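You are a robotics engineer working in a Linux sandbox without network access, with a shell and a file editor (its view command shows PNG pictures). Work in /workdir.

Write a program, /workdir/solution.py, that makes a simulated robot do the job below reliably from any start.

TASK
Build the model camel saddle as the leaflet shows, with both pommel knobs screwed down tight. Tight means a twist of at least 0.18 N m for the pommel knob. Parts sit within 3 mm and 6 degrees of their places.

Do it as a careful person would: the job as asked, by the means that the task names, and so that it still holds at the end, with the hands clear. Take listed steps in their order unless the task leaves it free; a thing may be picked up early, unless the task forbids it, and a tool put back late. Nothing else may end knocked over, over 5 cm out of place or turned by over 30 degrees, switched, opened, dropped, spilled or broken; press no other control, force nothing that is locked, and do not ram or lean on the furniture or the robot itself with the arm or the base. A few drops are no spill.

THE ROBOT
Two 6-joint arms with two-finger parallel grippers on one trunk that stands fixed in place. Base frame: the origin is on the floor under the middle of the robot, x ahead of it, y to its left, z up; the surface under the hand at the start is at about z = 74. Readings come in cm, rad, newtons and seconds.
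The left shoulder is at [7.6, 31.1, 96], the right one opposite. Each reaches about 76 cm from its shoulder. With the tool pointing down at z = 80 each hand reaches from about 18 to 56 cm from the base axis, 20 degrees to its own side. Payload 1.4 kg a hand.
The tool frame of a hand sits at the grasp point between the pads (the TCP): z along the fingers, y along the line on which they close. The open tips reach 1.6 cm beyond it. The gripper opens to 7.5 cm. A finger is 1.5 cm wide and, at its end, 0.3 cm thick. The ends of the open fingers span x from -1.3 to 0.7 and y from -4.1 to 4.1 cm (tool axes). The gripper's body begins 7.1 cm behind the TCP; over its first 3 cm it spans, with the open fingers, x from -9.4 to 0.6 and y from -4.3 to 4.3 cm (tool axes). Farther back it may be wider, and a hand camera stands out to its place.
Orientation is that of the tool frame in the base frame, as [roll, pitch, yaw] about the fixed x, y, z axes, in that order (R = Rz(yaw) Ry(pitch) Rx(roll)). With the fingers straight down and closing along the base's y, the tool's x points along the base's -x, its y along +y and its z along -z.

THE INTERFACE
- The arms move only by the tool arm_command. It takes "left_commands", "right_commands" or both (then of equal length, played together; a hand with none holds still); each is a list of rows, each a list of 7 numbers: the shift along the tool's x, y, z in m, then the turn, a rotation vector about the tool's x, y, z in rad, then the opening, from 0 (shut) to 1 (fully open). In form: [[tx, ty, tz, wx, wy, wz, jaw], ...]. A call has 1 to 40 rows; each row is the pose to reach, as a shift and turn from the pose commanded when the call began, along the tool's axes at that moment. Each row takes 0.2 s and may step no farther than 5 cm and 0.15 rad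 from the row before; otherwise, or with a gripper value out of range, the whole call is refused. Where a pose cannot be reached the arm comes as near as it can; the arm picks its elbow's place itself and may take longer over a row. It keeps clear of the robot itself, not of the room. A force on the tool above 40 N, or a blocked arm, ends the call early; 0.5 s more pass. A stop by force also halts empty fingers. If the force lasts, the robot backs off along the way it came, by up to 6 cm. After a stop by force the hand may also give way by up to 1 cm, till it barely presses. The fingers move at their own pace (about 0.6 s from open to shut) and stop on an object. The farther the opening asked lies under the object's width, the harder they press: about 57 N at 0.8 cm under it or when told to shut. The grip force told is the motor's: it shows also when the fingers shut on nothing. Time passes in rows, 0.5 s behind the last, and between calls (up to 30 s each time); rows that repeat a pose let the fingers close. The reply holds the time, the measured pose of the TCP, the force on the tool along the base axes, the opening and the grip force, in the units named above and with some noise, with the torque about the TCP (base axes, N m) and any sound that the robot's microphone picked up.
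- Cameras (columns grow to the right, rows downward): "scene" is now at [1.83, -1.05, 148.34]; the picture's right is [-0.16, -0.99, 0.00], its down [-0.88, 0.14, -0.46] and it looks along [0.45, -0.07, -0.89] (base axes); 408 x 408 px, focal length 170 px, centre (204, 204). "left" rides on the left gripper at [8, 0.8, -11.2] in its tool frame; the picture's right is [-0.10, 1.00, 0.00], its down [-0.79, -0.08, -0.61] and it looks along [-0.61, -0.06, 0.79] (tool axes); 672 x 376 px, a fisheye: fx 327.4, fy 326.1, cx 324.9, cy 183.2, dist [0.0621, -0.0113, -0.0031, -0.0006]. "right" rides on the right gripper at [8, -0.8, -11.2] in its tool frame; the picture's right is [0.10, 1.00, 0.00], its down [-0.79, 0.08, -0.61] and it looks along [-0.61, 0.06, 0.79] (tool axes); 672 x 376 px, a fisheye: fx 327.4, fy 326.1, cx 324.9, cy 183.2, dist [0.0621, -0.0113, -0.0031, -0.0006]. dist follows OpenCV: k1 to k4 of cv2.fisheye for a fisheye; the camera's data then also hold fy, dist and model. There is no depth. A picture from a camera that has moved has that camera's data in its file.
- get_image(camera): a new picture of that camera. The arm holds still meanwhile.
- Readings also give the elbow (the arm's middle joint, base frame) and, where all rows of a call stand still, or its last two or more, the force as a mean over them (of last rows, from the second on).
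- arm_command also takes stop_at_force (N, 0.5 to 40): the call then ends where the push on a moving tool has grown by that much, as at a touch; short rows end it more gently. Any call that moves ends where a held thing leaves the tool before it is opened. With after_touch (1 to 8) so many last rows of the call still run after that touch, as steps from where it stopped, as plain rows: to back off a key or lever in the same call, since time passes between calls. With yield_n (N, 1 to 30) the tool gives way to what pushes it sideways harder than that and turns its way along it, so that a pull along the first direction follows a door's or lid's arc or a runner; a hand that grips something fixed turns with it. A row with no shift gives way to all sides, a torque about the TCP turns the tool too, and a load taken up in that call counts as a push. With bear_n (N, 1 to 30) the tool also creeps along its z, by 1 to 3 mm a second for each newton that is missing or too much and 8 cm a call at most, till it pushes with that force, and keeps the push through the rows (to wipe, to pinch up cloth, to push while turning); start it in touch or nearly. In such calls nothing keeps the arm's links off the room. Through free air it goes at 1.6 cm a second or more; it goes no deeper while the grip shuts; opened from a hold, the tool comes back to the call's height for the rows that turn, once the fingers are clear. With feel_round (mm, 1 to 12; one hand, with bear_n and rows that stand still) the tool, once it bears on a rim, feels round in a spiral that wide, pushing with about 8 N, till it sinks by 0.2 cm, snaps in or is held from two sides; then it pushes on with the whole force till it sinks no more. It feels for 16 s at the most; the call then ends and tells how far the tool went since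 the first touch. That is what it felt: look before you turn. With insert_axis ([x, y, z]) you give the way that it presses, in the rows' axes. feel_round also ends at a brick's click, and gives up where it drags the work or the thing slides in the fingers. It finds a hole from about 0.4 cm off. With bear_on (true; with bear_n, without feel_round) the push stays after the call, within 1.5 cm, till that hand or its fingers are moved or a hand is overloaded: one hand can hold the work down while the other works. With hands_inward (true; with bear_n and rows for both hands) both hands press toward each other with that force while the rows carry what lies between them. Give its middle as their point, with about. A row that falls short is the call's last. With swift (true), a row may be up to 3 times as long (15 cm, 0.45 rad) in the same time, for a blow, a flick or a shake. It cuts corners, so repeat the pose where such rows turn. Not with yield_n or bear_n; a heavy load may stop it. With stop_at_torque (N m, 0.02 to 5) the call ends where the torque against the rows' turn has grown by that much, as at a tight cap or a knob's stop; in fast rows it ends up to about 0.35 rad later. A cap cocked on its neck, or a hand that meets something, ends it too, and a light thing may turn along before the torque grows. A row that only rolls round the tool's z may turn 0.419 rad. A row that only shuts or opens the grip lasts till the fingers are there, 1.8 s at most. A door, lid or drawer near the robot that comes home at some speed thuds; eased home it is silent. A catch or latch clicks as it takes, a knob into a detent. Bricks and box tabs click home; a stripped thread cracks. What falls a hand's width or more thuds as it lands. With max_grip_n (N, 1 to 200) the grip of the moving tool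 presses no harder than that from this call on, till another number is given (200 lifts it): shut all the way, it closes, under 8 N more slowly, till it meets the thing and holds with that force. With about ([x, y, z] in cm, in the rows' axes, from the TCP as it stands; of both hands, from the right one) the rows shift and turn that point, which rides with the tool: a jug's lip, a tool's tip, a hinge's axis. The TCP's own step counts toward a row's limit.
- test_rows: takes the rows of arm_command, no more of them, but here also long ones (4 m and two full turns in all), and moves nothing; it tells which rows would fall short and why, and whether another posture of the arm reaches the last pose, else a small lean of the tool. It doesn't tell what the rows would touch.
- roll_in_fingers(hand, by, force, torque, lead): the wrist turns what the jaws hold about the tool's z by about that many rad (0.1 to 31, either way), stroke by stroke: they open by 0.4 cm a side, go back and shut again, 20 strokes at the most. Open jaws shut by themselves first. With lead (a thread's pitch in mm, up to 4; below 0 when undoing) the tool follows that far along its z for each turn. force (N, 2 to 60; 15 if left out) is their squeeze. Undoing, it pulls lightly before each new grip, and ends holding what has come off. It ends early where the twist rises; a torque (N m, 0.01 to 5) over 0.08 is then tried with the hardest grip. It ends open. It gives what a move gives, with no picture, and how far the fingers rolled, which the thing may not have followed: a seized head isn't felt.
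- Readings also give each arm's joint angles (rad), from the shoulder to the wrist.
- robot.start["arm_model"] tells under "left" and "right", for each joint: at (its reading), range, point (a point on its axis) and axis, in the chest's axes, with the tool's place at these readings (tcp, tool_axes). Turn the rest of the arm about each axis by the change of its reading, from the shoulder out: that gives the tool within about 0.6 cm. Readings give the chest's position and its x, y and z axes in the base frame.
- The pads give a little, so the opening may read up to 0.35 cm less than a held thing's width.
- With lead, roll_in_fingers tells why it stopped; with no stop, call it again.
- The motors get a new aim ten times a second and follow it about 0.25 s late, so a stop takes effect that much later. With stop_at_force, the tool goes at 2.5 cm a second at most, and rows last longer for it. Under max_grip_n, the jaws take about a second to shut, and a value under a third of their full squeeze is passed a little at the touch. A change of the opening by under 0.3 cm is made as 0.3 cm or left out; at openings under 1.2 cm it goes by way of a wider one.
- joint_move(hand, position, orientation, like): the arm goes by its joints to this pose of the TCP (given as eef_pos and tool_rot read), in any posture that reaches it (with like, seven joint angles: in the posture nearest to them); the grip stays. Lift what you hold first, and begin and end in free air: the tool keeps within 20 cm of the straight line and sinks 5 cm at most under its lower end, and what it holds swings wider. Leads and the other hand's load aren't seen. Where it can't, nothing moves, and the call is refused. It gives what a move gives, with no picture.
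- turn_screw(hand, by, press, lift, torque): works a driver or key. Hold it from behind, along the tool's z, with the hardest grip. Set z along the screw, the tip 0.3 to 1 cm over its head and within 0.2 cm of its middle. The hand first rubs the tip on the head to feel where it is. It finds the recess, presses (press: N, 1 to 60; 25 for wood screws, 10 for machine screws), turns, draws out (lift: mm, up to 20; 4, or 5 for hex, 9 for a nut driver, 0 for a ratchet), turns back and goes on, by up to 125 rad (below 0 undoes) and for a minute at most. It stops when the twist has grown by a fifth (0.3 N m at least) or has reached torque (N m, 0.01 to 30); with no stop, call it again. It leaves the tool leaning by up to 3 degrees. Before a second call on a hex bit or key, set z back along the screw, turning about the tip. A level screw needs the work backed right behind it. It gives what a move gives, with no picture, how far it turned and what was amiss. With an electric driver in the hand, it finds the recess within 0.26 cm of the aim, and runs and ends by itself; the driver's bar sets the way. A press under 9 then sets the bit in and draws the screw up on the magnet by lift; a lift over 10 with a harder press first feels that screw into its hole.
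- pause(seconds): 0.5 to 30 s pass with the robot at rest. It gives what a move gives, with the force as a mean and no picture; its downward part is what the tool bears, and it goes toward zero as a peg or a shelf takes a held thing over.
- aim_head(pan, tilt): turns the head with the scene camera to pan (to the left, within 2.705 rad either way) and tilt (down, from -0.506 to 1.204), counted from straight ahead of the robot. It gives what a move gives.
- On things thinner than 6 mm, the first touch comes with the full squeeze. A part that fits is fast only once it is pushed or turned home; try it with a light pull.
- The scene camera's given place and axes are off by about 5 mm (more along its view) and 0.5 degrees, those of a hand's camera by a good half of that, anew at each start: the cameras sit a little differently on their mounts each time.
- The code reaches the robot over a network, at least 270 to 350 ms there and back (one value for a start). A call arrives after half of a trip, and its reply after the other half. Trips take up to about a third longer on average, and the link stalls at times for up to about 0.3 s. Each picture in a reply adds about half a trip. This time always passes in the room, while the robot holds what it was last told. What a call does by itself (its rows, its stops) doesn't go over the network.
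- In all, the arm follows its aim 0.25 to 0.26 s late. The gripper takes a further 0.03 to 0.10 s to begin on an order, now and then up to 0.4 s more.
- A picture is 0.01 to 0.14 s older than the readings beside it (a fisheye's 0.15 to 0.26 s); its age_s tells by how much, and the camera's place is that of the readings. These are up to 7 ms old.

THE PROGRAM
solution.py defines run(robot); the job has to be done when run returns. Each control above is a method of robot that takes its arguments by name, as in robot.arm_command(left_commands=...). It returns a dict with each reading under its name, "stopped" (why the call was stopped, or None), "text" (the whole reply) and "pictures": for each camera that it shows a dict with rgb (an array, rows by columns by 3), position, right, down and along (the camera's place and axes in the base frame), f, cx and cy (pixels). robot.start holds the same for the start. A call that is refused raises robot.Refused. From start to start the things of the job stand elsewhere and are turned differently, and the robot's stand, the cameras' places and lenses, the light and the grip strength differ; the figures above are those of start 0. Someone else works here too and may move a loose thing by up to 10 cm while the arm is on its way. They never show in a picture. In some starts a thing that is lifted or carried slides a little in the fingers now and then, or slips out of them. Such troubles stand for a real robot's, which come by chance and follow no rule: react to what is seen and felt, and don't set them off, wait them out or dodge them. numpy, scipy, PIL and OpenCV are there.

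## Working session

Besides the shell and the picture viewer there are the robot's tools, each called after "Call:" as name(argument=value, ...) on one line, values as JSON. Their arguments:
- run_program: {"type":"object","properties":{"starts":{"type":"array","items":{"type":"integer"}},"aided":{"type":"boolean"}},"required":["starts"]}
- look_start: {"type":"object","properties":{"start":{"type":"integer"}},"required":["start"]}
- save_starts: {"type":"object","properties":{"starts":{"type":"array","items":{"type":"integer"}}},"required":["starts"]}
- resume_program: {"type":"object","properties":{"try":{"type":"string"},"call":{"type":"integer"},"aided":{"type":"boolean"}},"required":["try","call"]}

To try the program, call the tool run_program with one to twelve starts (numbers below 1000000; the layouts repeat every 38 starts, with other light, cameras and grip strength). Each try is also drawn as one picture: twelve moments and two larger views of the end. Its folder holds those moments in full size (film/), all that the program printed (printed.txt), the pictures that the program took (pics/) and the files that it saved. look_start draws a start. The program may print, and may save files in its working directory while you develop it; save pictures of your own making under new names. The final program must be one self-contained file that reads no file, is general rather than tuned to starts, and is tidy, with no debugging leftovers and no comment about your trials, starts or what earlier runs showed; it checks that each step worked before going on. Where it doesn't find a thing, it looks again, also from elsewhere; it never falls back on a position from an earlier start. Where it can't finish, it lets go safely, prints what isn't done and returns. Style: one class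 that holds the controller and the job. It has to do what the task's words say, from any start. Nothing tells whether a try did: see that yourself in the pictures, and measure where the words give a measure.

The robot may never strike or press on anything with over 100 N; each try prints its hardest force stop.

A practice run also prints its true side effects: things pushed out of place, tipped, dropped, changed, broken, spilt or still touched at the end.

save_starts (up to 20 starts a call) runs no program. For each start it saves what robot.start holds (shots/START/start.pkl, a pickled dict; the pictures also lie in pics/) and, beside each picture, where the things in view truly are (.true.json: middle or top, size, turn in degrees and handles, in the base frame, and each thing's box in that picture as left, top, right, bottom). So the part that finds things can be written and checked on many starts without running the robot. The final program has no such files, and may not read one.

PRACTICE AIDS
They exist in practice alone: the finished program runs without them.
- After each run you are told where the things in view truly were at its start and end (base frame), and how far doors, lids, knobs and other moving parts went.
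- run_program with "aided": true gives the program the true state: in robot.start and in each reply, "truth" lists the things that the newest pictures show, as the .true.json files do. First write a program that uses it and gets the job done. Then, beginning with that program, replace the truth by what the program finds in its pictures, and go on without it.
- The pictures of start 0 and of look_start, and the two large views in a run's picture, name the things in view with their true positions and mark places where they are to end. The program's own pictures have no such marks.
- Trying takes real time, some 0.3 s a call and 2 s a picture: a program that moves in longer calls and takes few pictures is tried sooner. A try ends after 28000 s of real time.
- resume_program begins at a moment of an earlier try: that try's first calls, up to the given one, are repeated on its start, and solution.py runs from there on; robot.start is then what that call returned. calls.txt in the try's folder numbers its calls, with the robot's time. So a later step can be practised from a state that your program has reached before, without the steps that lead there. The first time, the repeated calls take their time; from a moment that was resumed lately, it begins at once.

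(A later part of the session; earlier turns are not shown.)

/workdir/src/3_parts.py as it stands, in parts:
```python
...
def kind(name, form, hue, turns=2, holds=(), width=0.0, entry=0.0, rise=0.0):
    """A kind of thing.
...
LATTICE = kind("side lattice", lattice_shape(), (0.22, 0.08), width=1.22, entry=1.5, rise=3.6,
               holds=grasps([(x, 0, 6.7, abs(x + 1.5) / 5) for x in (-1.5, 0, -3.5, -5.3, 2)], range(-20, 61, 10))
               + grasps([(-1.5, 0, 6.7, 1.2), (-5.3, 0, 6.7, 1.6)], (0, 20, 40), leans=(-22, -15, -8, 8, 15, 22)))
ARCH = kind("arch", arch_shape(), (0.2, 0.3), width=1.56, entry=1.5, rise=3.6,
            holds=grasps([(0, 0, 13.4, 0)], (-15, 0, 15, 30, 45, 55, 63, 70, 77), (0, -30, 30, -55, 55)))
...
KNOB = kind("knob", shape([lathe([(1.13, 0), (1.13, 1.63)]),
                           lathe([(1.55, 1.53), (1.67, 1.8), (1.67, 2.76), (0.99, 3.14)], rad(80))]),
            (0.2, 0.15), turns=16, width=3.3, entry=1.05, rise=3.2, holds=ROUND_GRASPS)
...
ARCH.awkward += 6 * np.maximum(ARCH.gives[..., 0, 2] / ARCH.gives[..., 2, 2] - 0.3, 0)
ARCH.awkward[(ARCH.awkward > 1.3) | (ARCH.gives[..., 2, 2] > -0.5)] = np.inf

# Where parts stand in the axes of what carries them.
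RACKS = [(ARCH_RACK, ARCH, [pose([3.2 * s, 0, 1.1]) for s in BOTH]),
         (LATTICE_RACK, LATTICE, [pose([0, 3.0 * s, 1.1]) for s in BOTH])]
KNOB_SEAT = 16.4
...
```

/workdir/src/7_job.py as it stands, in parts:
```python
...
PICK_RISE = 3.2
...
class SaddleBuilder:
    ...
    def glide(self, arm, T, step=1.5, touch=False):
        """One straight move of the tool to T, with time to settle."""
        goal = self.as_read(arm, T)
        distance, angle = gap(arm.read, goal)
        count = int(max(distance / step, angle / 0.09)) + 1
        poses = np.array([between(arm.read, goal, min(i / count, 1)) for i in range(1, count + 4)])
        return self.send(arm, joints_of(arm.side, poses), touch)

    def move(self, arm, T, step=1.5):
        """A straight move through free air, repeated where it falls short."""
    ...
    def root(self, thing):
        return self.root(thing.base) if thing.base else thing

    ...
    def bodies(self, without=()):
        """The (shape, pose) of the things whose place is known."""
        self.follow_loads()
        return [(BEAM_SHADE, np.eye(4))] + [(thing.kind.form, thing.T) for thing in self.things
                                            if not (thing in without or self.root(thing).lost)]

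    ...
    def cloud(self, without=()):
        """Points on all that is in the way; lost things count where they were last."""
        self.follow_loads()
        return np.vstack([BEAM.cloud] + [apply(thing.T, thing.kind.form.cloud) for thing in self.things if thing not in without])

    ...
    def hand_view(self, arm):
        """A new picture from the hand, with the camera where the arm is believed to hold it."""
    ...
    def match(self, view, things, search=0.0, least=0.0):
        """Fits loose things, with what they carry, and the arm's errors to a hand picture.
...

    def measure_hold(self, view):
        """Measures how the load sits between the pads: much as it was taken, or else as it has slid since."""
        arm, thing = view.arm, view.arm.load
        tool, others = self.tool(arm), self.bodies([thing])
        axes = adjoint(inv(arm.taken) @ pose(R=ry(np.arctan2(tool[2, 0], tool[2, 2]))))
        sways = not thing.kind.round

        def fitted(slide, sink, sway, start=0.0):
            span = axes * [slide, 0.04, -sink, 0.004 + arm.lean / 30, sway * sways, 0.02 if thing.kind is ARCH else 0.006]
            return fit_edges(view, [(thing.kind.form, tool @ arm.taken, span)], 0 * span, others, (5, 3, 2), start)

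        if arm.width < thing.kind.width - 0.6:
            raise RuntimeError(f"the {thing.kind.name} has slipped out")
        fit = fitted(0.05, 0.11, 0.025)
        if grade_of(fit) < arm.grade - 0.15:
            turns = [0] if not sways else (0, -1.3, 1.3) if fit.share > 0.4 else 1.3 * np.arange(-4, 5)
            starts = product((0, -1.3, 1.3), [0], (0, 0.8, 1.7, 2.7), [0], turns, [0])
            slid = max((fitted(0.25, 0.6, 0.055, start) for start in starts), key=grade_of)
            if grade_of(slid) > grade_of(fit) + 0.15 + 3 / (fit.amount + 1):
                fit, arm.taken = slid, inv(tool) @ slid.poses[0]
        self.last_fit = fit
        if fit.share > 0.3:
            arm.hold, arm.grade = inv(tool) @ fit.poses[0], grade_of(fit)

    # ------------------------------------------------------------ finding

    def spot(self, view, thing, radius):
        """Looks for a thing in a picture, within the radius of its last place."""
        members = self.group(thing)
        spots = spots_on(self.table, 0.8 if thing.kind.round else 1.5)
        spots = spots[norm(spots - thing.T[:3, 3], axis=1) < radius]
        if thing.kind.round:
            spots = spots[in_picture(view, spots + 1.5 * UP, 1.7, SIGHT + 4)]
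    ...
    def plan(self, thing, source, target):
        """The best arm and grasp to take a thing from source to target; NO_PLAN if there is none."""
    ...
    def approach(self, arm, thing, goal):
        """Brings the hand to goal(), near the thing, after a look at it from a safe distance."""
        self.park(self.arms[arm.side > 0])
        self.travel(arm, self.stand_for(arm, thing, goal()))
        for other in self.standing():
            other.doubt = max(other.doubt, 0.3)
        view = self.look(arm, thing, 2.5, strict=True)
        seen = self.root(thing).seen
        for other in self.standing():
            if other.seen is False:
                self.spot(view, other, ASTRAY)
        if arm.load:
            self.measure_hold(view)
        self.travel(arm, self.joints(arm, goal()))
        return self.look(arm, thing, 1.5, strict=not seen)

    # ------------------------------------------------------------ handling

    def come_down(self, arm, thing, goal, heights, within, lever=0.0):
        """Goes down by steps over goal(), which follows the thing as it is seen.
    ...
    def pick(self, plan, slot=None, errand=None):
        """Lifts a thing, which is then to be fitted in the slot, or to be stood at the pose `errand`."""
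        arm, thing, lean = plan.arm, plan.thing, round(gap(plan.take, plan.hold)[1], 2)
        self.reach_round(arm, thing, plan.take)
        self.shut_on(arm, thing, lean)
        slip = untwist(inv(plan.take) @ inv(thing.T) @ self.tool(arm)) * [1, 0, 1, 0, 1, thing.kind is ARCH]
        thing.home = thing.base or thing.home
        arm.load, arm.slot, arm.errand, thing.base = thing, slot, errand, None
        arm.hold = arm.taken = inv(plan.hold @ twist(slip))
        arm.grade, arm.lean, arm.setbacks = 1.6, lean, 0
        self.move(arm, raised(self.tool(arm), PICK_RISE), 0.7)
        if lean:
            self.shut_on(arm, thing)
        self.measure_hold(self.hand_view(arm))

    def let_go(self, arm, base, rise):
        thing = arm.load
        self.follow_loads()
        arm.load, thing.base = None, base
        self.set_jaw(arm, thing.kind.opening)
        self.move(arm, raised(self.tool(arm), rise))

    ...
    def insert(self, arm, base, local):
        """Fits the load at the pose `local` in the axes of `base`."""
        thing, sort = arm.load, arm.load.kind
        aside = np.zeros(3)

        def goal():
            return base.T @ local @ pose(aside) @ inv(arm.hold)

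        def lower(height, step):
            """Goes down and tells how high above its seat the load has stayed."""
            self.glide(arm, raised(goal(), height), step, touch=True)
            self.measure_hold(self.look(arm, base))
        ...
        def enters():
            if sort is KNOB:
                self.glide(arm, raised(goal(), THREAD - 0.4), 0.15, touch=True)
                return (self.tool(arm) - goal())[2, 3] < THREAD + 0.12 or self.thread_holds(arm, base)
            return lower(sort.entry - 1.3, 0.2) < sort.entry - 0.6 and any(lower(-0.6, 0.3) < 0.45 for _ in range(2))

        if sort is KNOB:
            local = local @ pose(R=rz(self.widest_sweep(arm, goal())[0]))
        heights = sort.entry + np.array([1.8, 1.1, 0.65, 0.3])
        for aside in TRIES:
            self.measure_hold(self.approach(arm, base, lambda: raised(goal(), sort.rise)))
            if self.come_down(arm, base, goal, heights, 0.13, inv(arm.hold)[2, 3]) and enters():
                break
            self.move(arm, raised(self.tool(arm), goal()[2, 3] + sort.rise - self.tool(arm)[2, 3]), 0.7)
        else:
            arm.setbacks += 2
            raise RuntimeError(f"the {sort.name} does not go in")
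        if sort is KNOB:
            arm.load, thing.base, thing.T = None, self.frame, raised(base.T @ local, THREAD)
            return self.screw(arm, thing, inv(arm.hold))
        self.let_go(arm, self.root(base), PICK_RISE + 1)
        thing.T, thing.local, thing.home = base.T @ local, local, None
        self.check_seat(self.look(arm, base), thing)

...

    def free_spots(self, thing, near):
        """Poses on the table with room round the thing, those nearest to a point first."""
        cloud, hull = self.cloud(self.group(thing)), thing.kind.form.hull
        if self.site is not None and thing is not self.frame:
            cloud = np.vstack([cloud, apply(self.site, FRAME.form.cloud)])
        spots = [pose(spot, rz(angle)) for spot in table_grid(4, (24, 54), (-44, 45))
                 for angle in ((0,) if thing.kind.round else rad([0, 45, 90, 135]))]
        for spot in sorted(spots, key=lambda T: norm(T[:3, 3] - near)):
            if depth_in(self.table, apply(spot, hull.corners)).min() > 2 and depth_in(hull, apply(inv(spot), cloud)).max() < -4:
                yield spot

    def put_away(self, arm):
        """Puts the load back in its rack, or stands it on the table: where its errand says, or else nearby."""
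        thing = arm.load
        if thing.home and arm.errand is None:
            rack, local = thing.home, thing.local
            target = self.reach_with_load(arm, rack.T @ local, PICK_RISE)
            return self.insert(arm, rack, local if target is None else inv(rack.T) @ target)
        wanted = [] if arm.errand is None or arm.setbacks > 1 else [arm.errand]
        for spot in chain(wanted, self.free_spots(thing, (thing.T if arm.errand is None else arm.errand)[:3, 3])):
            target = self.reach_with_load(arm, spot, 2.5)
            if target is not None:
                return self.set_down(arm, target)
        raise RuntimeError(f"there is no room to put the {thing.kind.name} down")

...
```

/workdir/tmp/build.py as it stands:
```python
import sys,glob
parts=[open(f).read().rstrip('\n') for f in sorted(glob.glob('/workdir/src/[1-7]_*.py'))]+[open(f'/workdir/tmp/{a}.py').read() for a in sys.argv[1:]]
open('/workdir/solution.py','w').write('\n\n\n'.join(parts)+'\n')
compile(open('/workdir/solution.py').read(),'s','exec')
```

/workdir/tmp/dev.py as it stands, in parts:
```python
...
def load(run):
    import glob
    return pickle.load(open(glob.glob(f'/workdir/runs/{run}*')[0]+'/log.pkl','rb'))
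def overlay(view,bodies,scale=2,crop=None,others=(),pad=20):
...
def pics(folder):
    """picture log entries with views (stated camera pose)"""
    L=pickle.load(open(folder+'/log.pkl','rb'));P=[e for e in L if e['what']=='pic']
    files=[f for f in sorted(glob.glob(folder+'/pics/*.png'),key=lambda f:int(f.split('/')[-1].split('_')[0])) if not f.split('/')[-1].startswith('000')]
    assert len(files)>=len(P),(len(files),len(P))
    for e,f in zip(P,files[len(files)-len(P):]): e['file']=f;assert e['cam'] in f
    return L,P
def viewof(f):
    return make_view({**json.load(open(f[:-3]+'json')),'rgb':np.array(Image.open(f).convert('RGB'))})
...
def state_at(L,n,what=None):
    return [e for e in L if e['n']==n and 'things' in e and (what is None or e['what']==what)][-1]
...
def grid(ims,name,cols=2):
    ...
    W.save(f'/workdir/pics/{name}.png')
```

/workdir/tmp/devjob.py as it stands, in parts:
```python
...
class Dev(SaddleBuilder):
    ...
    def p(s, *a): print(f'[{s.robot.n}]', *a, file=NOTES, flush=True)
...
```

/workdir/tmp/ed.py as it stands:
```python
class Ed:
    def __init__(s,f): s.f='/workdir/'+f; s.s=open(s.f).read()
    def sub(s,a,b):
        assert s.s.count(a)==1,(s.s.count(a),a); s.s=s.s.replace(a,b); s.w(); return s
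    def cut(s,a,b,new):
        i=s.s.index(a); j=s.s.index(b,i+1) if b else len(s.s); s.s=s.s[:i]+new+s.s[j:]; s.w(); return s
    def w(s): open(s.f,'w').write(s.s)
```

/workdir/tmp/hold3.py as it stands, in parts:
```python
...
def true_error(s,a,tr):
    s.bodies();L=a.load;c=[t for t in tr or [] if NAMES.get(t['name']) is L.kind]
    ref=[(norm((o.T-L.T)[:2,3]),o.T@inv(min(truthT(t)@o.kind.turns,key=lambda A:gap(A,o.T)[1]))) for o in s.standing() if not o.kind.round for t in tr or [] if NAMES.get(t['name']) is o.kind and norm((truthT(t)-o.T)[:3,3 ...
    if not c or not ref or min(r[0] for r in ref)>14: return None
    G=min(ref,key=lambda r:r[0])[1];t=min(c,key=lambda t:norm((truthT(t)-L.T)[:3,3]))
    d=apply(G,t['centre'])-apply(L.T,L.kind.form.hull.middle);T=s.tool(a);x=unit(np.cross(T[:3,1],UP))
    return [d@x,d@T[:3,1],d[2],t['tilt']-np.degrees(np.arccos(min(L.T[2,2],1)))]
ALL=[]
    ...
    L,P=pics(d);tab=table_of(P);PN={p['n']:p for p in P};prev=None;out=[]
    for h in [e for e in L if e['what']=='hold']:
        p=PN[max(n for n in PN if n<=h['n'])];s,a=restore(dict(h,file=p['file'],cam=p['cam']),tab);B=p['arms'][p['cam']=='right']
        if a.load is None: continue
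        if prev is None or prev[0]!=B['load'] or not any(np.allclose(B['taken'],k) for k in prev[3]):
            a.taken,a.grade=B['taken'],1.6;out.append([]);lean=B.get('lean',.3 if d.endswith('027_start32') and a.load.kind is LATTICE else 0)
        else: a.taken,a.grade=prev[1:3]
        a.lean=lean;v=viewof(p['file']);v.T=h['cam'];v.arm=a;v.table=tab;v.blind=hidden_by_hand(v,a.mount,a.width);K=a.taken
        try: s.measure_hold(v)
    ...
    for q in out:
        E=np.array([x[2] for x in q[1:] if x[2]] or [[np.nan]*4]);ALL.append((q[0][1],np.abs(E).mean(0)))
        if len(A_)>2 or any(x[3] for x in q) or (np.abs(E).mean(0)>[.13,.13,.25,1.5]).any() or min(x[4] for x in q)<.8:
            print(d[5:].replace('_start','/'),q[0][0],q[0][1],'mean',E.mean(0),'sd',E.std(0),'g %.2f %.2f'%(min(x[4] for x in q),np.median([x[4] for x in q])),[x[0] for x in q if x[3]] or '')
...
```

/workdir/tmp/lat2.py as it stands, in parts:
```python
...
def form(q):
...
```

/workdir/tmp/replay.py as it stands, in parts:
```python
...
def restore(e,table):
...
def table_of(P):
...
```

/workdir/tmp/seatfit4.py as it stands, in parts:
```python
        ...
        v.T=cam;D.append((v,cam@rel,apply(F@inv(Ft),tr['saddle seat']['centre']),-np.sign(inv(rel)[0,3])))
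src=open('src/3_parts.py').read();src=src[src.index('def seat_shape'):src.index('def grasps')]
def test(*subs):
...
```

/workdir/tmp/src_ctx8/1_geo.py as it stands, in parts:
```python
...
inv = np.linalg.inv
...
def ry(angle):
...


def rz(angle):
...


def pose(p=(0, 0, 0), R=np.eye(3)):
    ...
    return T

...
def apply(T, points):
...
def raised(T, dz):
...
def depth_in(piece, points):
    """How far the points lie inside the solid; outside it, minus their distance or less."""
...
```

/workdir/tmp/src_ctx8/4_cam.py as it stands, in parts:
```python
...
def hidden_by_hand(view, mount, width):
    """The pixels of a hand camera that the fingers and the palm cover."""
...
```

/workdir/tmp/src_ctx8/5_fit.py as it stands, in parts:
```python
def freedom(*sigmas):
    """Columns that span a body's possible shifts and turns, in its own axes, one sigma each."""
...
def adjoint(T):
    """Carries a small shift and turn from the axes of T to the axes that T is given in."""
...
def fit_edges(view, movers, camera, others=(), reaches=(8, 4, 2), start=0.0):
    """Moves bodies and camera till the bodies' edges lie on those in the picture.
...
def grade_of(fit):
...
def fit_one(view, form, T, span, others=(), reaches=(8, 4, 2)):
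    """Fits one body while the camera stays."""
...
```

```bash
cd /workdir && export OMP_NUM_THREADS=1 OPENBLAS_NUM_THREADS=1; sed -i "s/a.taken,a.grade=B\['taken'\],1.6;/a.taken,a.grade=B['taken'],1.6;gripped=a.taken;/; s/a.lean=lean;/a.lean=lean;a.gripped=gripped;/; s/np.degrees(np.arccos(min(L.T\[2,2\],1)))\]/np.degrees(np.arccos(min(L.T[2,2],1))),wrap(t['yaw']-np.degrees(heading(inv(G)@L.T)),180)*(not L.kind.round)]/; s/\[np.nan\]\*4/[np.nan]*5/; s/\[.13,.13,.25,1.5\]/[.16,.16,.3,1.5,1.5]/; s/if e\['what'\]=='hold'\]/if e['what']=='hold' and e['n']<350]/" tmp/hold3.py; (python3 tmp/hold3.py "030_*" > tmp/h_old.txt &) ; sleep 8; cat > tmp/e1.py <<'E'
exec(open('tmp/ed.py').read())
Ed('src/7_job.py').cut('    def measure_hold','    # ------------------------------------------------------------ finding','''    def measure_hold(self, view):
        """Measures how the load sits between the pads: as it was gripped, as it was last found, or as it has slid since.

        An arch, held by its round post, may also have spun about it.
        """
        arm, sort = view.arm, view.arm.load.kind
        tool, others = self.tool(arm), self.bodies([arm.load])
        level = pose(R=ry(np.arctan2(tool[2, 0], tool[2, 2])))

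        def fitted(hold, slide=0.05, sink=0.11, sway=0.025, start=0.0):
            turns = [0.004 + arm.lean / 30, sway * (not sort.round), 0.8 * sway if sort is ARCH else 0.006]
            span = adjoint(inv(hold) @ level) * [slide, 0.04, -sink, *turns]
            return fit_edges(view, [(sort.form, tool @ hold, span)], 0 * span, others, (5, 3, 2), start)

        if arm.width < sort.width - 0.6:
            raise RuntimeError(f"the {sort.name} has slipped out")
        unmoved, fit = fitted(arm.gripped), fitted(arm.taken)
        if grade_of(unmoved) > max(grade_of(fit) - 0.05, 1.0):
            fit, arm.taken = unmoved, arm.gripped
        if grade_of(fit) < max(arm.grade - 0.15, 0.85):
            sways = [0] if sort.round else (0, -1.3, 1.3) if fit.share > 0.4 else 1.3 * np.arange(-4, 5)
            spins = (-4.5, -3, -1.5, 1.5, 3, 4.5) if sort is ARCH else ()
            starts = chain(product((0, -1.3, 1.3), [0], (0, 0.8, 1.7, 2.7), [0], sways, [0]),
                           product([0], [0], (0, 0.8), [0], (0, -1.3, 1.3), spins))
            slid = max((fitted(arm.taken, 0.25, 0.6, 0.055, start) for start in starts), key=grade_of)
            if grade_of(slid) > grade_of(fit) + 0.15 + 3 / (fit.amount + 1):
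                fit, arm.taken = slid, inv(tool) @ slid.poses[0]
        self.last_fit = fit
        if fit.share > 0.3:
            arm.hold, arm.grade = inv(tool) @ fit.poses[0], grade_of(fit)

''').sub('arm.hold = arm.taken = inv(plan.hold','arm.hold = arm.taken = arm.gripped = inv(plan.hold')
E
python3 tmp/e1.py; time python3 tmp/hold3.py "030_*" > tmp/h_new.txt; diff tmp/h_old.txt tmp/h_new.txt | grep '^[<>]' | cut -c1-190
```

```text
< 030/428 122 side lattice mean [-0.28 -0.09  0.35  3.3  -0.04] sd [0.03 0.04 0.04 0.58 0.17] g 1.31 1.54 [122]
> 030/428 122 side lattice mean [-0.13 -0.05  0.13  1.63 -0.19] sd [0.15 0.07 0.21 1.96 0.26] g 1.28 1.48 [122, 152, 198]
< 030/438 239 arch mean [ 0.11 -0.15 -0.3   1.14  5.76] sd [0.2  0.08 0.1  1.11 1.53] g 0.52 0.54 [345]
> 030/438 239 arch mean [ 0.2  -0.17 -0.19  0.77 -0.17] sd [0.1  0.08 0.06 0.67 0.28] g 1.16 1.22 [242, 277]
< 030/449 262 arch mean [ 0.08  0.03 -0.03  0.15 -2.29] sd [0.14 0.13 0.07 0.49 2.88] g 1.07 1.58 [296, 311, 330]
< arch 22 [0.06 0.06 0.09 0.45 0.62]
> 030/449 262 arch mean [ 0.13  0.03 -0.01  0.08 -0.73] sd [0.09 0.13 0.09 0.42 0.62] g 1.38 1.61 [296, 311, 330]
> arch 22 [0.06 0.06 0.09 0.42 0.3 ]
< side lattice 23 [0.08 0.05 0.07 0.76 0.21]
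> side lattice 23 [0.07 0.05 0.06 0.7  0.22]/workdir/tmp/hold3.py:27: RuntimeWarning: Mean of empty slice
  for k in sorted({a[0] for a in ALL}): print(k,sum(a[0]==k for a in ALL),np.nanmean([a[1] for a in ALL if a[0]==k],0))
/workdir/tmp/hold3.py:27: RuntimeWarning: Mean of empty slice
  for k in sorted({a[0] for a in ALL}): print(k,sum(a[0]==k for a in ALL),np.nanmean([a[1] for a in ALL if a[0]==k],0))

real	1m36.664s
user	1m35.230s
sys	0m0.487s
```

```bash
cd /workdir && cat > tmp/v1.py <<'E'
import sys;A_=sys.argv;__name__='x';exec(open('/workdir/tmp/replay.py').read())
d='runs/030_start428';L,P=pics(d);tab=table_of(P);PN={p['n']:p for p in P};ims=[]
K=PN[122]['arms'][1]['taken']
for n in (122,129):
    h=state_at(L,n,'hold');p=PN[n];s,a=restore(dict(h,file=p['file'],cam=p['cam']),tab)
    v=viewof(p['file']);v.T=h['cam'];v.arm=a;v.table=tab;v.blind=hidden_by_hand(v,a.mount,a.width)
    f=fit_one(v,LATTICE.form,s.tool(a)@K,freedom(.05,.04,.11,.004,.01,.006),s.bodies([a.load]),(5,3,2));print(f.share,f.worst,f.state)
    v.rgb=(255*(v.rgb/255.)**.7).astype(np.uint8)
    for B in ([],[(LATTICE.form,s.tool(a)@K)],[(LATTICE.form,s.tool(a)@a.hold)]): ims.append(overlay(v,B,4).crop([4*b for b in (280,200,400,376)]))
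grid(ims,'a428',3)
E
python3 tmp/v1.py
```

```text
0.5875379834385717 0.3859847611760505 [-0.29 -1.27 -0.19 -0.09 -0.36 -0.26]
0.6300835020951306 0.602668808583614 [-0.26 -0.29 -0.07  0.52 -0.41  0.1 ]
```

View /workdir/pics/a428.png

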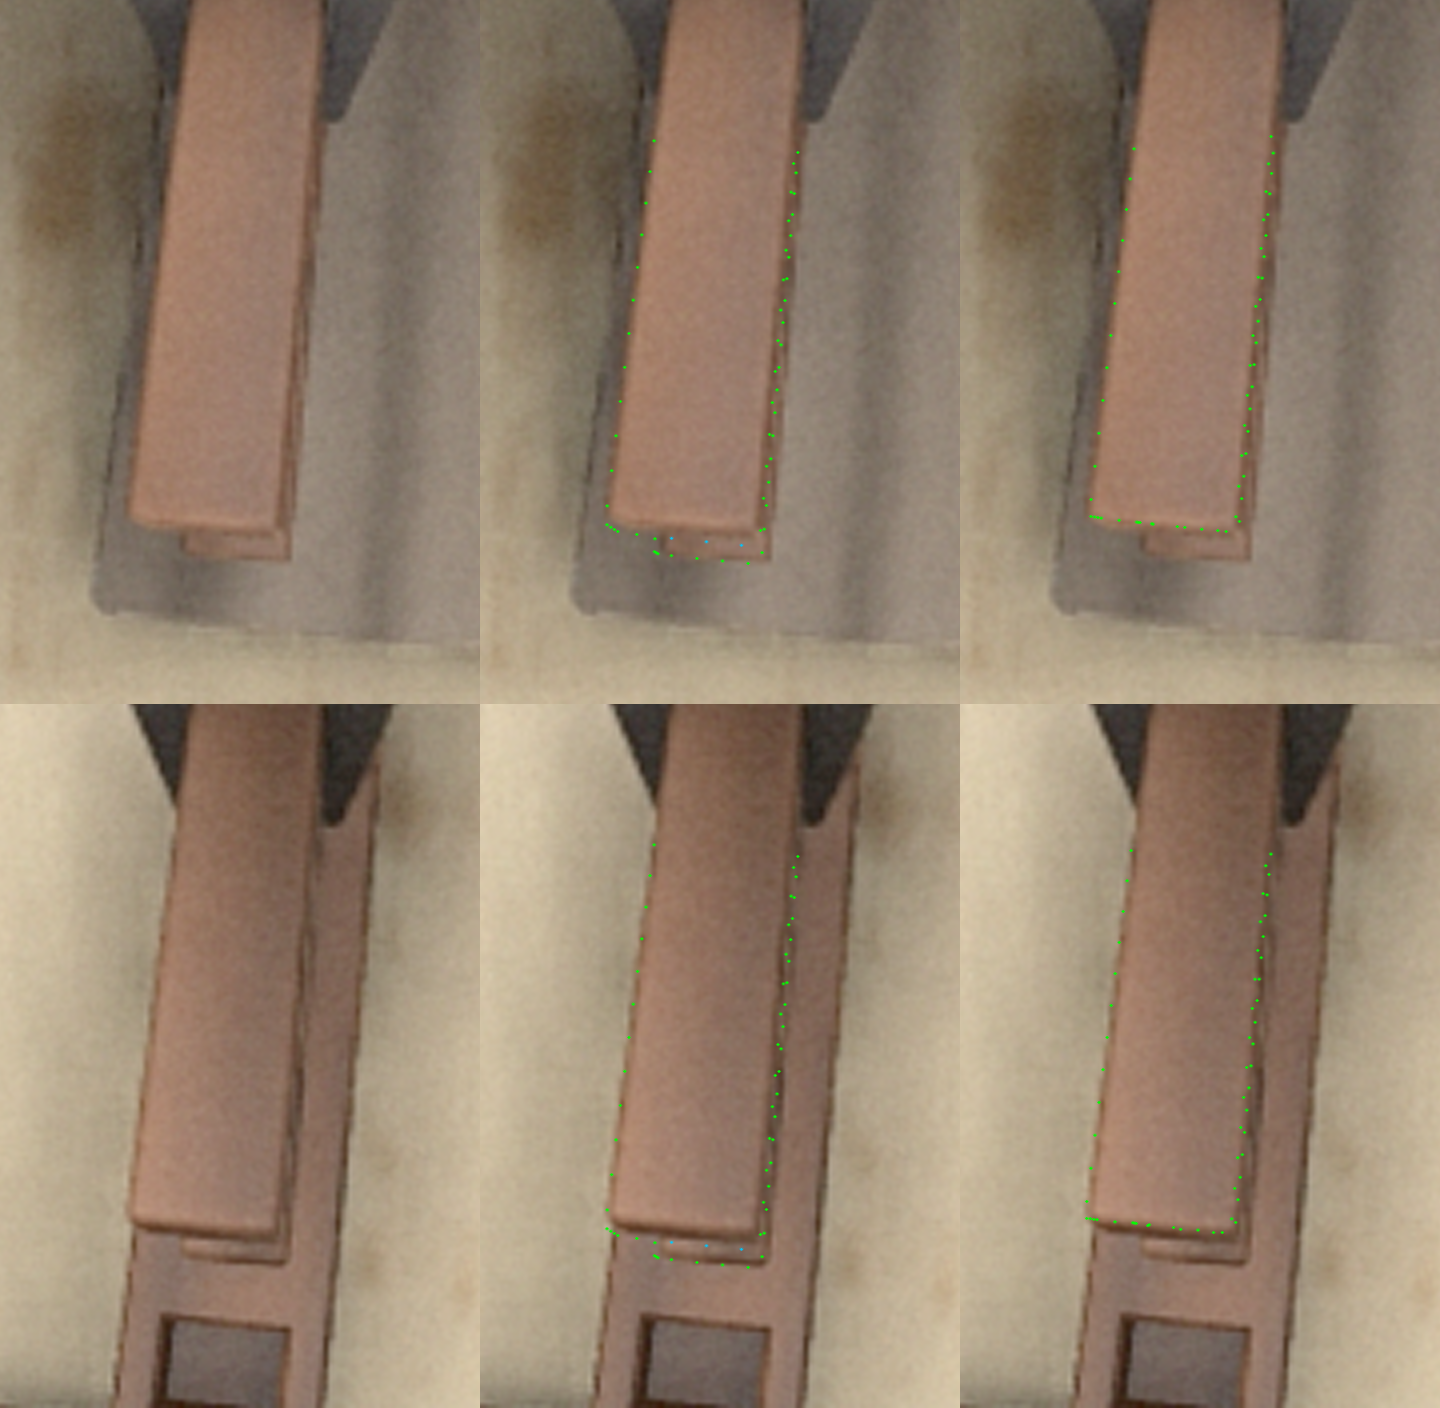

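```bash
cd /workdir && export OMP_NUM_THREADS=1 OPENBLAS_NUM_THREADS=1; cp src/7_job.py tmp/j.bak; python3 - <<'E'
exec(open('/workdir/tmp/ed.py').read())
Ed('src/7_job.py').sub('''            if grade_of(slid) > grade_of(fit) + 0.15 + 3''','''            if sort is LATTICE and grade_of(slid) > grade_of(fit) + .12: print('   S %.2f %.2f n%.0f -> %.2f %.2f n%.0f'%(fit.share,fit.worst,fit.amount,slid.share,slid.worst,slid.amount),slid.state[::2].round(1))
            if grade_of(slid) > grade_of(fit) + 0.15 + 3''')
E
sed "s/if a.load is None: continue/if a.load is None or a.load.kind is not LATTICE: continue/" tmp/hold3.py > tmp/hold4.py
python3 tmp/hold4.py "030_*" > tmp/o1.txt 2>&1 & python3 tmp/hold4.py "02[789]_*" > tmp/o2.txt 2>&1; wait; cp tmp/j.bak src/7_job.py; cat tmp/o1.txt tmp/o2.txt | sed 's/sd \[[^]]*\]//' | cut -c1-150
```

```text
   S 0.63 0.27 n43 -> 0.68 0.66 n37 [ 0.5  0.7 -1.1]
   S 0.59 0.57 n38 -> 0.71 0.70 n41 [ 0.2 -0.5  0.1]
030/428 122 side lattice mean [-0.13 -0.05  0.13  1.63 -0.19]  g 1.28 1.48 [122, 152, 198]
   S 0.64 0.53 n48 -> 0.71 0.64 n44 [-0. -0.  0.]
   S 0.64 0.55 n59 -> 0.69 0.66 n58 [ 0.5 -0.8  1.2]
   S 0.65 0.43 n73 -> 0.77 0.76 n73 [-0.3  0.6  0.7]
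030/435 98 side lattice mean [ 0.03 -0.01 -0.1   0.12  0.06]  g 1.23 1.28 [100]
   S 0.46 0.42 n62 -> 0.56 0.53 n63 [-0.7 -0.4 -0.4]
   S 0.42 0.22 n79 -> 0.70 0.68 n71 [-0.3  0.8 -1.2]
   S 0.43 0.18 n72 -> 0.66 0.66 n69 [-0.9  0.6 -0.3]
   S 0.71 0.51 n77 -> 0.74 0.74 n79 [-0.1  0.7  0.6]
030/439 120 side lattice mean [-0.04  0.04 -0.13  0.39  0.6 ]  g 1.14 1.35 [120, 147, 153]
   S 0.68 0.39 n38 -> 0.71 0.49 n38 [0.3 0.1 0.4]
   S 0.27 0.05 n64 -> 0.67 0.66 n65 [-0.6  2.6 -0.3]
030/449 134 side lattice mean [-0.15 -0.01  0.11  0.52  0.31]  g 1.27 1.40 [134]
   S 0.58 0.49 n51 -> 0.64 0.59 n55 [-0.4 -0.5  0. ]
side lattice 23 [0.07 0.05 0.06 0.7  0.22]
   S 0.65 0.42 n61 -> 0.79 0.78 n63 [-1.3 -0.1  0.3]
027/32 169 side lattice mean [ 0.02  0.02 -0.02 -0.17  0.05]  g 1.24 1.35 [172]
028/393 86 side lattice mean [-0.27 -0.1   0.    0.59 -0.25]  g 0.73 0.91 
028/393 123 side lattice mean [-0.15 -0.02 -0.02 -0.16 -0.01]  g 0.59 0.78 
028/394 81 side lattice mean [-0.11 -0.08 -0.38  1.94 -0.34]  g 1.02 1.09 
   S 0.57 0.23 n77 -> 0.75 0.71 n77 [-0.7  1.6  0.7]
028/412 156 side lattice mean [ 0.02 -0.1  -0.04  0.21 -0.27]  g 1.22 1.40 [156]
   S 0.66 0.51 n61 -> 0.69 0.62 n61 [ 0.1  0.5 -0.4]
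029/425 130 side lattice mean [-0.03 -0.1  -0.03  1.78 -0.01]  g 1.14 1.21 
029/427 143 side lattice mean [-0.05 -0.04 -0.01  0.21 -0.04]  g 0.80 0.97 
   S 0.34 0.31 n76 -> 0.41 0.40 n54 [ 0.2  1.9 -0.7]
029/431 81 side lattice mean [ 0.01 -0.08 -0.04  0.03  0.81]  g 0.64 0.88 
029/431 122 side lattice mean [ 0.01 -0.01 -0.02 -0.02 -0.28]  g 0.71 0.79 
side lattice 26 [0.07 0.05 0.07 0.63 0.24]
```

```bash
cd /workdir && cat > tmp/e1.py <<'E'
exec(open('tmp/ed.py').read())
Ed('src/3_parts.py').sub('''ARCH.awkward[(ARCH.awkward > 1.3) | (ARCH.gives[..., 2, 2] > -0.5)] = np.inf
''','''ARCH.awkward[(ARCH.awkward > 1.3) | (ARCH.gives[..., 2, 2] > -0.5)] = np.inf
ARCH.awkward += 50 * np.maximum(ARCH.gives[..., 2, 2] + 0.85, 0) ** 2
# A camera that does not stand out beyond a lattice's end sees only its upper bar.
LATTICE.awkward += 0.4 * np.clip(9.3 - np.abs(LATTICE.gives[..., 0, :] @ [8, 0, -11.2, 1]), 0, 3)
''')
Ed('src/7_job.py').sub('''        self.measure_hold(view)
        self.move(arm, raised(target @ inv(arm.hold), 0.8))
''','''        self.measure_hold(view)
        if depth_in(thing.kind.form.hull, apply(inv(target), self.cloud([thing]))).max() > -0.8:
            arm.setbacks += 1
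            raise RuntimeError(f"the place for the {thing.kind.name} is taken")
        self.move(arm, raised(target @ inv(arm.hold), 0.8))
''').sub('''            if self.come_down(arm, base, goal, heights, 0.13, inv(arm.hold)[2, 3]) and enters():
                break
            self.move(arm, raised(self.tool(arm), goal()[2, 3] + sort.rise - self.tool(arm)[2, 3]), 0.7)
''','''            if self.come_down(arm, base, goal, heights, 0.13, inv(arm.hold)[2, 3]) and enters() or sticks():
                break
''').sub('''        if sort is KNOB:
            local = local @ pose(R=rz(self.widest''','''        def sticks():
            """Rises for a new try. If the base comes along, the load is in it after all, and both are put back."""
            low = self.tool(arm)
            self.move(arm, raised(low, sort.rise + (goal() - low)[2, 3]), 0.7)
            self.match(self.hand_view(arm), [root], 1.5)
            stuck = root.seen is False and root.found.share < 0.22
            if stuck:
                self.glide(arm, raised(low, -0.5), 0.4, touch=True)
            return stuck

        if sort is KNOB:
            local = local @ pose(R=rz(self.widest''').sub('''        thing, sort = arm.load, arm.load.kind
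        aside''','''        thing, sort, root = arm.load, arm.load.kind, self.root(base)
        aside''').sub('self.let_go(arm, self.root(base), PICK_RISE + 1)','self.let_go(arm, root, PICK_RISE + 1)').sub('def free_spots(self, thing, near):','def free_spots(self, thing, near, room=4.0):').sub('.max() < -4:','.max() < -room:').sub('''        for spot in chain(wanted, self.free_spots(thing, (thing.T if arm.errand is None else arm.errand)[:3, 3])):
''','''        near = (thing.T if arm.errand is None else arm.errand)[:3, 3]
        for spot in chain(wanted, self.free_spots(thing, near), self.free_spots(thing, near, 1.5)):
''')
E
python3 tmp/e1.py; awk -F'[][]' '$2>=645 && $2<=660' runs/030_start435/notes.txt | grep -v match | cut -c1-170; grep -h "trouble" runs/030_start435/printed.txt | cut -c1-300; grep -c "hold\*" runs/0[23][0789]*/notes.txt | grep -v ":0" | cut -c6-40 | tr '\n' ' '; grep -l "left the tool\|slipped" runs/*/printed.txt; bash tmp/simall.sh "range(38)" 1 | cut -c1-150
```

```text
[649]  down 0 more; miss [ 0.03  0.   -0.27] [-0.05 -0.11 -0.06] 
[653]   hold knob 0.93 0.92 n35 c0 [-0.    0.02  0.03 -0.   -0.   -0.  ] true-believed [-0.08 -0.02 -0.1 ] yaw -0.0 tilt 0/0.1
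[653]  picked w 3.22 error [ 0.48 -0.64 -0.05  0.18  0.62  0.68]
[653] SET DOWN [36. -4. 74.] 22
[654] TROUBLE send:968 < send:1977 < travel:1397 < set_down:1506 < set_down:2052 < put_away:1613 < deliver:1584
[659] found knob [61.5 -7.6] right moved 3.2 err 0.5
[659] surveyed
[659] PICK r knob [62. -8.] at [0. 0.] pitch 30 yaw 22 cost 1.7
trouble: the arm was stopped: stopped in row 6 (right hand): the held thing left the tool; the commanded pose is now the measured one
027_start32/notes.txt:1 028_start393/notes.txt:2 028_start394/notes.txt:3 028_start399/notes.txt:4 028_start412/notes.txt:8 029_start419/notes.txt:1 029_start425/notes.txt:1 029_start426/notes.txt:1 029_start427/notes.txt:4 029_start431/notes.txt:1 029_start436/notes.txt:2 030_start428/notes.txt:2 030_start433/notes.txt:2 030_start435/notes.txt:3 030_start438/notes.txt:12 030_start439/notes.txt:3 030_start441/notes.txt:1 030_start445/notes.txt:1 030_start449/notes.txt:17 runs/021_start0/printed.txt
runs/030_start435/printed.txt
 0 ok 20s >Fl0(34,3,90) Lr0 Lr10 Al0 Al15 Sr10 Cl0 Cl15 Kr0s4.0 >Kr30(48,4,68) Kl0s4.2
 1 ok 23s Lr0 Lr10 Al0 Al15 Sr10 Cl0 Cl15 Kr0s4.1 >Kr0(28,-12,135) Kl0s3.9
 2 ok 20s Ll20 Ll30 Al0 Al15 Sl0 Cl0 Cl0 >Kr0(36,-4,22) Kl0s4.3 >Kr45(36,-4,0) Kl0s4.2
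 3 ok 19s >Fr0(29,6,90) Lr10 Lr0 Al0 Al0 Sl10 Cl0 Cl0 Kr0s4.2 >Kr0(28,-12,45) Kl0s4.1
 4 ok 24s >Cl0(28,28,0) >Fl0(29,3,90) Lr0 Lr0 Al0 Al15 Sr0 Cl0 Cl15 Kr0s4.2 >Kr30(44,8,135) Kl0s4.2
 5 ok 31s >Sr-10(48,-44,0) >Kr0(28,-20,0) >Fr35(34,-6,135) Lr0 Lr0 Al55c7.1 >Al70(52,8,45)c3.7 Al30 Sr0 Cl0 Cr0 Kr0s4.1 Kr0s4.1
 6 ok 19s >Fl0(34,21,120) Ll30 Lr30 Al0 Al0 >Sr0(32,-16,135) Sl10 Cl0 Cl0 Kl0s4.0 >Kl-20(24,4,90) Kl0s4.2
 7 ok 16s >Fl0(34,9,45) Lr10 Lr10 Al0 Al0 Sl0 Cl0 Cl-20 Kr0s4.1 >Kr55(32,28,22)c2.6 Kl0s4.1
 8 ok 21s >Fl0(34,3,60) Lr0 Lr0 Al0 Al15 Sr10 Cl0 Cr0c3.6 VIEW0 Kr0s4.1 >Kr-20(24,-12,67) Kl0s4.0
 9 ok 20s >Kl0(40,32,23) >Fl0(36,6,90) Lr30 Lr50 Al0 Al15 Sr10 Cl0 Cl15 Kl0s4.1 Kr0s4.1
10 ok 21s >Fr0(29,0,90) Lr0 Lr30 Al15 Al15 Sr0 Cl0 Cl15 Kr0s4.1 >Kr30(44,4,0) Kl0s4.0
11 ok 11s >Fl0(32,9,75) Lr0 Lr10 Al0 Al0 Sr10 Cl0 Cl0 Kl0s4.3 Kl0s4.1
12 ok 31s >Sr10(52,-36,0) >Fl0(34,9,60) Lr0 Lr10 Al0 Al-15 Sr10 Cl0 Cl0 Kr0s4.1 >Kr30(24,-8,112) Kl0s4.0
13 ok 25s >Fl0(34,3,120) Ll60 Ll60c2.8 Al0 Al15 Sr-20c3.8 Cl0 Cl15 Kl0s4.1 Kr0s1.1
14 ok 27s HOOK Ll20 Lr30 Al0 Al0 Sl-20c3.9 Cl0 Cl0 >Kr0(24,0,135) Kl0s1.4 >Kr45(24,-0,68) Kl0s4.1
15 ok 22s >Kr0(48,-32,113) >Fr0(29,6,90) Lr0 Lr0 Al0 Al15 Sr10 Cl15 Cl-20 Kr0s4.1 >Kr0(32,-12,68) Kl0s4.2
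16 ok 18s >Fl0(32,9,75) Lr0 Lr10 Al0 Al0 Sr10 Cl0 Cl0 Kl0s4.1 Kr0s4.1
17 ok 20s >Fl0(29,15,90) Lr0 Lr20 Al0 Al0 Sl10 Cl0 Cl0 VIEW0 Kl0s4.0 >Kr30(44,4,0) Kl0s4.1
18 ok 27s >Sr0(44,-28,135) >Cl0(36,28,135) >Fl0(36,3,90) Lr0 Lr30 Al15 Al15 Sr10 Cl0 Cl15 Kr0s4.1 >Kl55(48,20,67)c2.5 Kl0s4.1
19 ok 24s >Cr-20(24,-12,22) VIEW6 >Fl0(29,9,90) Lr0 Lr10 Al0 Al0 Sr10 Cl0 Cl0 Kr0s4.1 >Kr30(44,8,112) Kl0s4.1
20 ok 29s >Sl0(36,44,45) >Cl0(28,28,90) >Fl0(34,3,90) Lr10 Lr0 Al0 Al15 Sl10 Cl0 Cl15 Kr0s4.1 >Kl45(48,16,45) Kl0s4.1
21 ok 21s >Fl0(36,21,45) Lr30 Ll30 Al0 Al0 Sl0 Cl-20 Cl-20 >Kr0(36,-4,90) Kl0s4.2 >Kr0(36,-4,135) Kl0s4.2
22 ok 16s >Fl0(32,-0,90) Lr10 Lr50 Al0 Al15 Sr0 Cl0 Cl15 Kr0s4.1 >Kr30(48,12,90) Kl0s4.0
23 ok 19s >Fl0(32,3,90) Lr0 Lr0 Al0 Al15 Sr10 Cl15 Cl0 VIEW0 Kr0s4.2 >Kr30(48,8,158) Kl0s4.2
24 ok 17s Ll10 Ll20 Al0 Al0 Sl0 Cl0 Cl-20 >Kr0(28,-12,112) Kl0s4.0 >Kr0(28,-8,112) Kl0s4.0
25 ok 23s >Fl0(36,0,75) Lr0 Lr20 Al0 Al15 >Sl40(28,-32,90)c2.5 Sr10 Cl0 Cl15 Kr0s4.2 >Kr0(24,-16,23) Kl0 !there_is_no_free_way_for_the_arm@approach<ap
26 ok 24s >Cr0(36,-20,158) >Fl0(34,6,75) Lr0 Lr10 Al0 Al15 Sr10 Cl0 Cr0 Kr0s4.2 >Kr30(28,-12,68) Kl0s4.1
27 ok 16s Ll20 Ll30 Al0 Al15 >Sr0(24,-16,90) Sl0 Cl0 Cl0 Kl0s4.3 Kl0s4.1
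28 ok 19s >Fl0(36,15,15) Ll30 Ll40 Al0 Al15 Sl10 Cl0 Cl0 Kl0s4.2 >Kr0(32,-8,68) Kl0s4.3
29 ok 19s >Fl0(32,6,75) Lr0 Lr10 Al0 Al15 Sr10 Cl0 Cr30 Kr0s4.1 >Kr30(44,-0,158) Kl0s4.1
30 ok 24s >Cr0(28,-12,112) >Fl0(29,6,90) Lr0 Lr0 Al15 Al15 Sr10 Cl0 Cr0 Kr0s4.1 >Kr45(44,8,90)c3.2 Kl0s4.2
31 ok 30s >Kr0(44,-16,135) >Cl0(32,40,0) >Fl0(36,3,90) Lr20 Lr50 Al0 Al15 Sr10 Cl0 Cl30 Kr0s4.1 >Kr0(32,-16,67) Kl0 !there_is_no_free_way_for_the_arm@
32 ok 55s >Sr0(52,-32,0) >Kr0(36,-28,0) >Kr0(36,-20,23) >Fl20(42,0,90) Lr20~15c3.3 Lr0~22c4.2 Al15 Al30 Sr10 Cl0 Cl30 Kr0s1.7 >Kr30(36,20,45) Kl0s4.2
33 ok 22s >Fl0(34,6,60) Lr0 Lr20 Al0 Al15 Sr10 Cl0 Cl-20 Kr0s4.2 >Kr45(48,-0,45) Kl0s4.0
34 ok 20s >Cl0(28,44,68) >Fl0(32,9,75) Lr10 Lr10 Al0 Al0 Sl0 Cl0 Cl0 Kr0s4.1 >Kr30(44,4,158) Kl0s4.0
35 ok 18s Ll20 Ll40 Al0 Al0 Sl0 Cl0 Cl0 >Kr0(28,-8,68) Kl0s4.2 >Kr0(36,-4,112) Kl0s4.2
36 ok 19s >Fl0(36,3,75) Lr0 Lr20 Al0 Al15 Sr10 Cl0 Cl15 >Kr45(24,20,45) Kl0s4.1 >Kr45(48,-28,0) Kr0s4.1
37 ok 17s >Fl0(34,9,90) Lr0 Lr20 Al15 Al15 Sr10 Cl0 Cl15 Kr0s1.4 >Kr58(48,16,158)c4.6 Kl0s4.1
```

```bash
cd /workdir && grep -h "^25\|^31" tmp/o1.txt tmp/o2.txt | cut -c95-400; cat tmp/sim.py | head -70
```

```text
16,23) Kl0 !there_is_no_free_way_for_the_arm@approach<approach Kl0s4.0
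1 >Kr0(32,-16,67) Kl0 !there_is_no_free_way_for_the_arm@approach<approachs4.1
exec(open('/workdir/tmp/dev.py').read())
import io,contextlib,traceback
LAY=pickle.load(open('/workdir/tmp/layouts.pkl','rb'))
START=pickle.load(open('/workdir/shots/0/start.pkl','rb'))
class Fake:
    class Refused(Exception): pass
    start=START
    def pause(s,**k): return None
class Sim(SaddleBuilder):
    def __init__(s,n,seed=0,push=None):
        super().__init__(Fake()); L=LAY[n]; s.out=[]; s.rng=np.random.default_rng(seed+100*n); s.push=push; s.views_n=[]
        lf=L['leaflet'] if L['leaflet'] is not None else pose([74,-2,TABLE],rz(rad(-90)))
        T={k:list(v) for k,v in L['T'].items()}; T['leaflet']=[lf]
        if len(T['collar'])<2: T['collar'].append(pose([35,42,TABLE]))
        for t in s.things:
            if not t.base: s.shift(t,T[t.kind.name].pop()); t.lost=0.
        top=np.vstack([apply(lf,[[x,y,0] for x in (-52,52) for y in (-52,11)])]+[apply(t.T,ring(5,0)) for t in s.things if not t.base and t.kind is not LEAFLET])
        s.table=solid(np.vstack([top-99*UP,top+99*UP]))
        for a in s.arms:
            a.read=a.aim=tool_of(a.side,PARKED*[a.side,1,1,1,1,1]); a.calibrated=True
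            a.errors=ERROR_SIGMA*s.rng.normal(size=len(ERROR_SIGMA))*(seed>0); a.errors[-6:]=0
    def note(s,r): return super().note(r) if r else r
    def send(s,arm,path,touch=False,**o):
        q=np.array(path)
        if np.minimum(q-LOWEST,HIGHEST-q).min()<-.03: s.out.append('LIMIT%.2f'%np.minimum(q-LOWEST,HIGHEST-q).min())
        arm.read=arm.aim=tool_of(arm.side,path[-1])
    def set_jaw(s,arm,width): arm.jaw=float(np.clip(width/7.5,0,1)); arm.width=width
    def shut_on(s,arm,t,lean=0): arm.jaw=0; arm.width=t.kind.width
    def draw_out(s,seat):
        s.out.append('HOOK'); super().draw_out(seat); seat.lost=0.; a=[a for a in s.arms if not s.parked(a)][0]
        seat.T=pose([1.7,0,0])@seat.T@pose(R=rz(-.38*np.sign(a.read[1,3]-seat.T[1,3])))
    def hand_view(s,arm):
        v=Record(**vars(arm.lens)); v.T=s.tool(arm)@arm.mount; v.arm=arm; v.blind=None; return v
    def match(s,view,things,search=0):
        for t in things: t.seen=None
    def look(s,arm,thing,search=0,strict=0):
        v=s.hand_view(arm); v.seen=True
        for t in s.standing(): t.seen=None
        return v
    def come_down(s,arm,thing,goal,heights,*a):
        s.glide(arm,raised(goal(),heights[-1])); v=s.hand_view(arm); v.blind=hidden_by_hand(v,arm.mount,arm.width); G=s.group(s.root(thing))
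        n=sum(visible_edges(v,p.kind.form,p.T,s.bodies([p])).weight.sum() for p in G)
        if n<(16 if s.root(thing).kind.round else 80): s.out.append(f'VIEW{n:.0f}')
        return True
    def measure_hold(s,v): pass
    def check_seat(s,v,t): pass
    def screw(s,arm,knob,take):
        s.out[-1]+=f's{s.widest_sweep(arm,knob.T@take)[1]:.1f}'; knob.tight=True; s.set_jaw(arm,5.7); s.move(arm,raised(s.tool(arm),PICK_RISE))
    def pick(s,plan,slot=None,errand=None):
        p=-np.degrees(np.arcsin(plan.hold[2,0]));ln=np.degrees(gap(plan.take,plan.hold)[1])
        s.out.append(f"{'' if errand is None else '>'}{plan.thing.kind.name.split()[-1][0].upper()}{plan.arm.name[0]}{round(p)}{f'~{ln:.0f}' if ln>1 else ''}"+(f"({errand[0,3]:.0f},{errand[1,3]:.0f},{np.degrees(heading(errand))%180:.0f})" if errand is not None else '')+(f'c{plan.cost:.1f}' if plan.cost>2.5 else ''))
        super().pick(plan,slot,errand)
    def approach(s,arm,thing,goal):
        if s.push and s.push(s,s.root(thing),arm):
            s.push=None; t=s.root(thing); cloud=s.cloud(s.group(t)+[arm.load])
            for _ in range(200):
                T=pose(rz(s.rng.uniform(0,7))@[9,0,0])@t.T@pose(R=rz(s.rng.normal(0,.2)))
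                if depth_in(t.kind.form.hull,apply(inv(T),cloud)).max()<-1.5 and depth_in(s.table,apply(T,t.kind.form.hull.corners)).min()>0: break
            s.shift(t,T); s.out.append(f'[push {t.kind.name.split()[-1]} {T[0,3]:.0f},{T[1,3]:.0f}]'); raise RuntimeError('pushed')
        return super().approach(arm,thing,goal)
    def attempt(s,action,*a):
        if action==s.retreat: return super().attempt(action,*a)
        def g(*a):
            try: action(*a)
            except RuntimeError as x:
                if str(x)!='pushed': s.out.append('!'+str(x)[:34].replace(' ','_')+'@'+'<'.join(f.name for f in traceback.extract_tb(x.__traceback__)[::-1][1:3]))
                if s.troubles>=2 and str(x)!='pushed': s.troubles=99
                raise
        return super().attempt(g,*a)
def trial(n,seed=0,push=None):
```

```bash
cd /workdir && python3 tmp/build.py devjob v2 && python3 -c "import ast;ast.parse(open('solution.py').read())" && df -h /workdir | tail -1 && du -sh runs
```

```text
/dev/vda        252G  4.7G   77G   6% /
3.1G	runs
```

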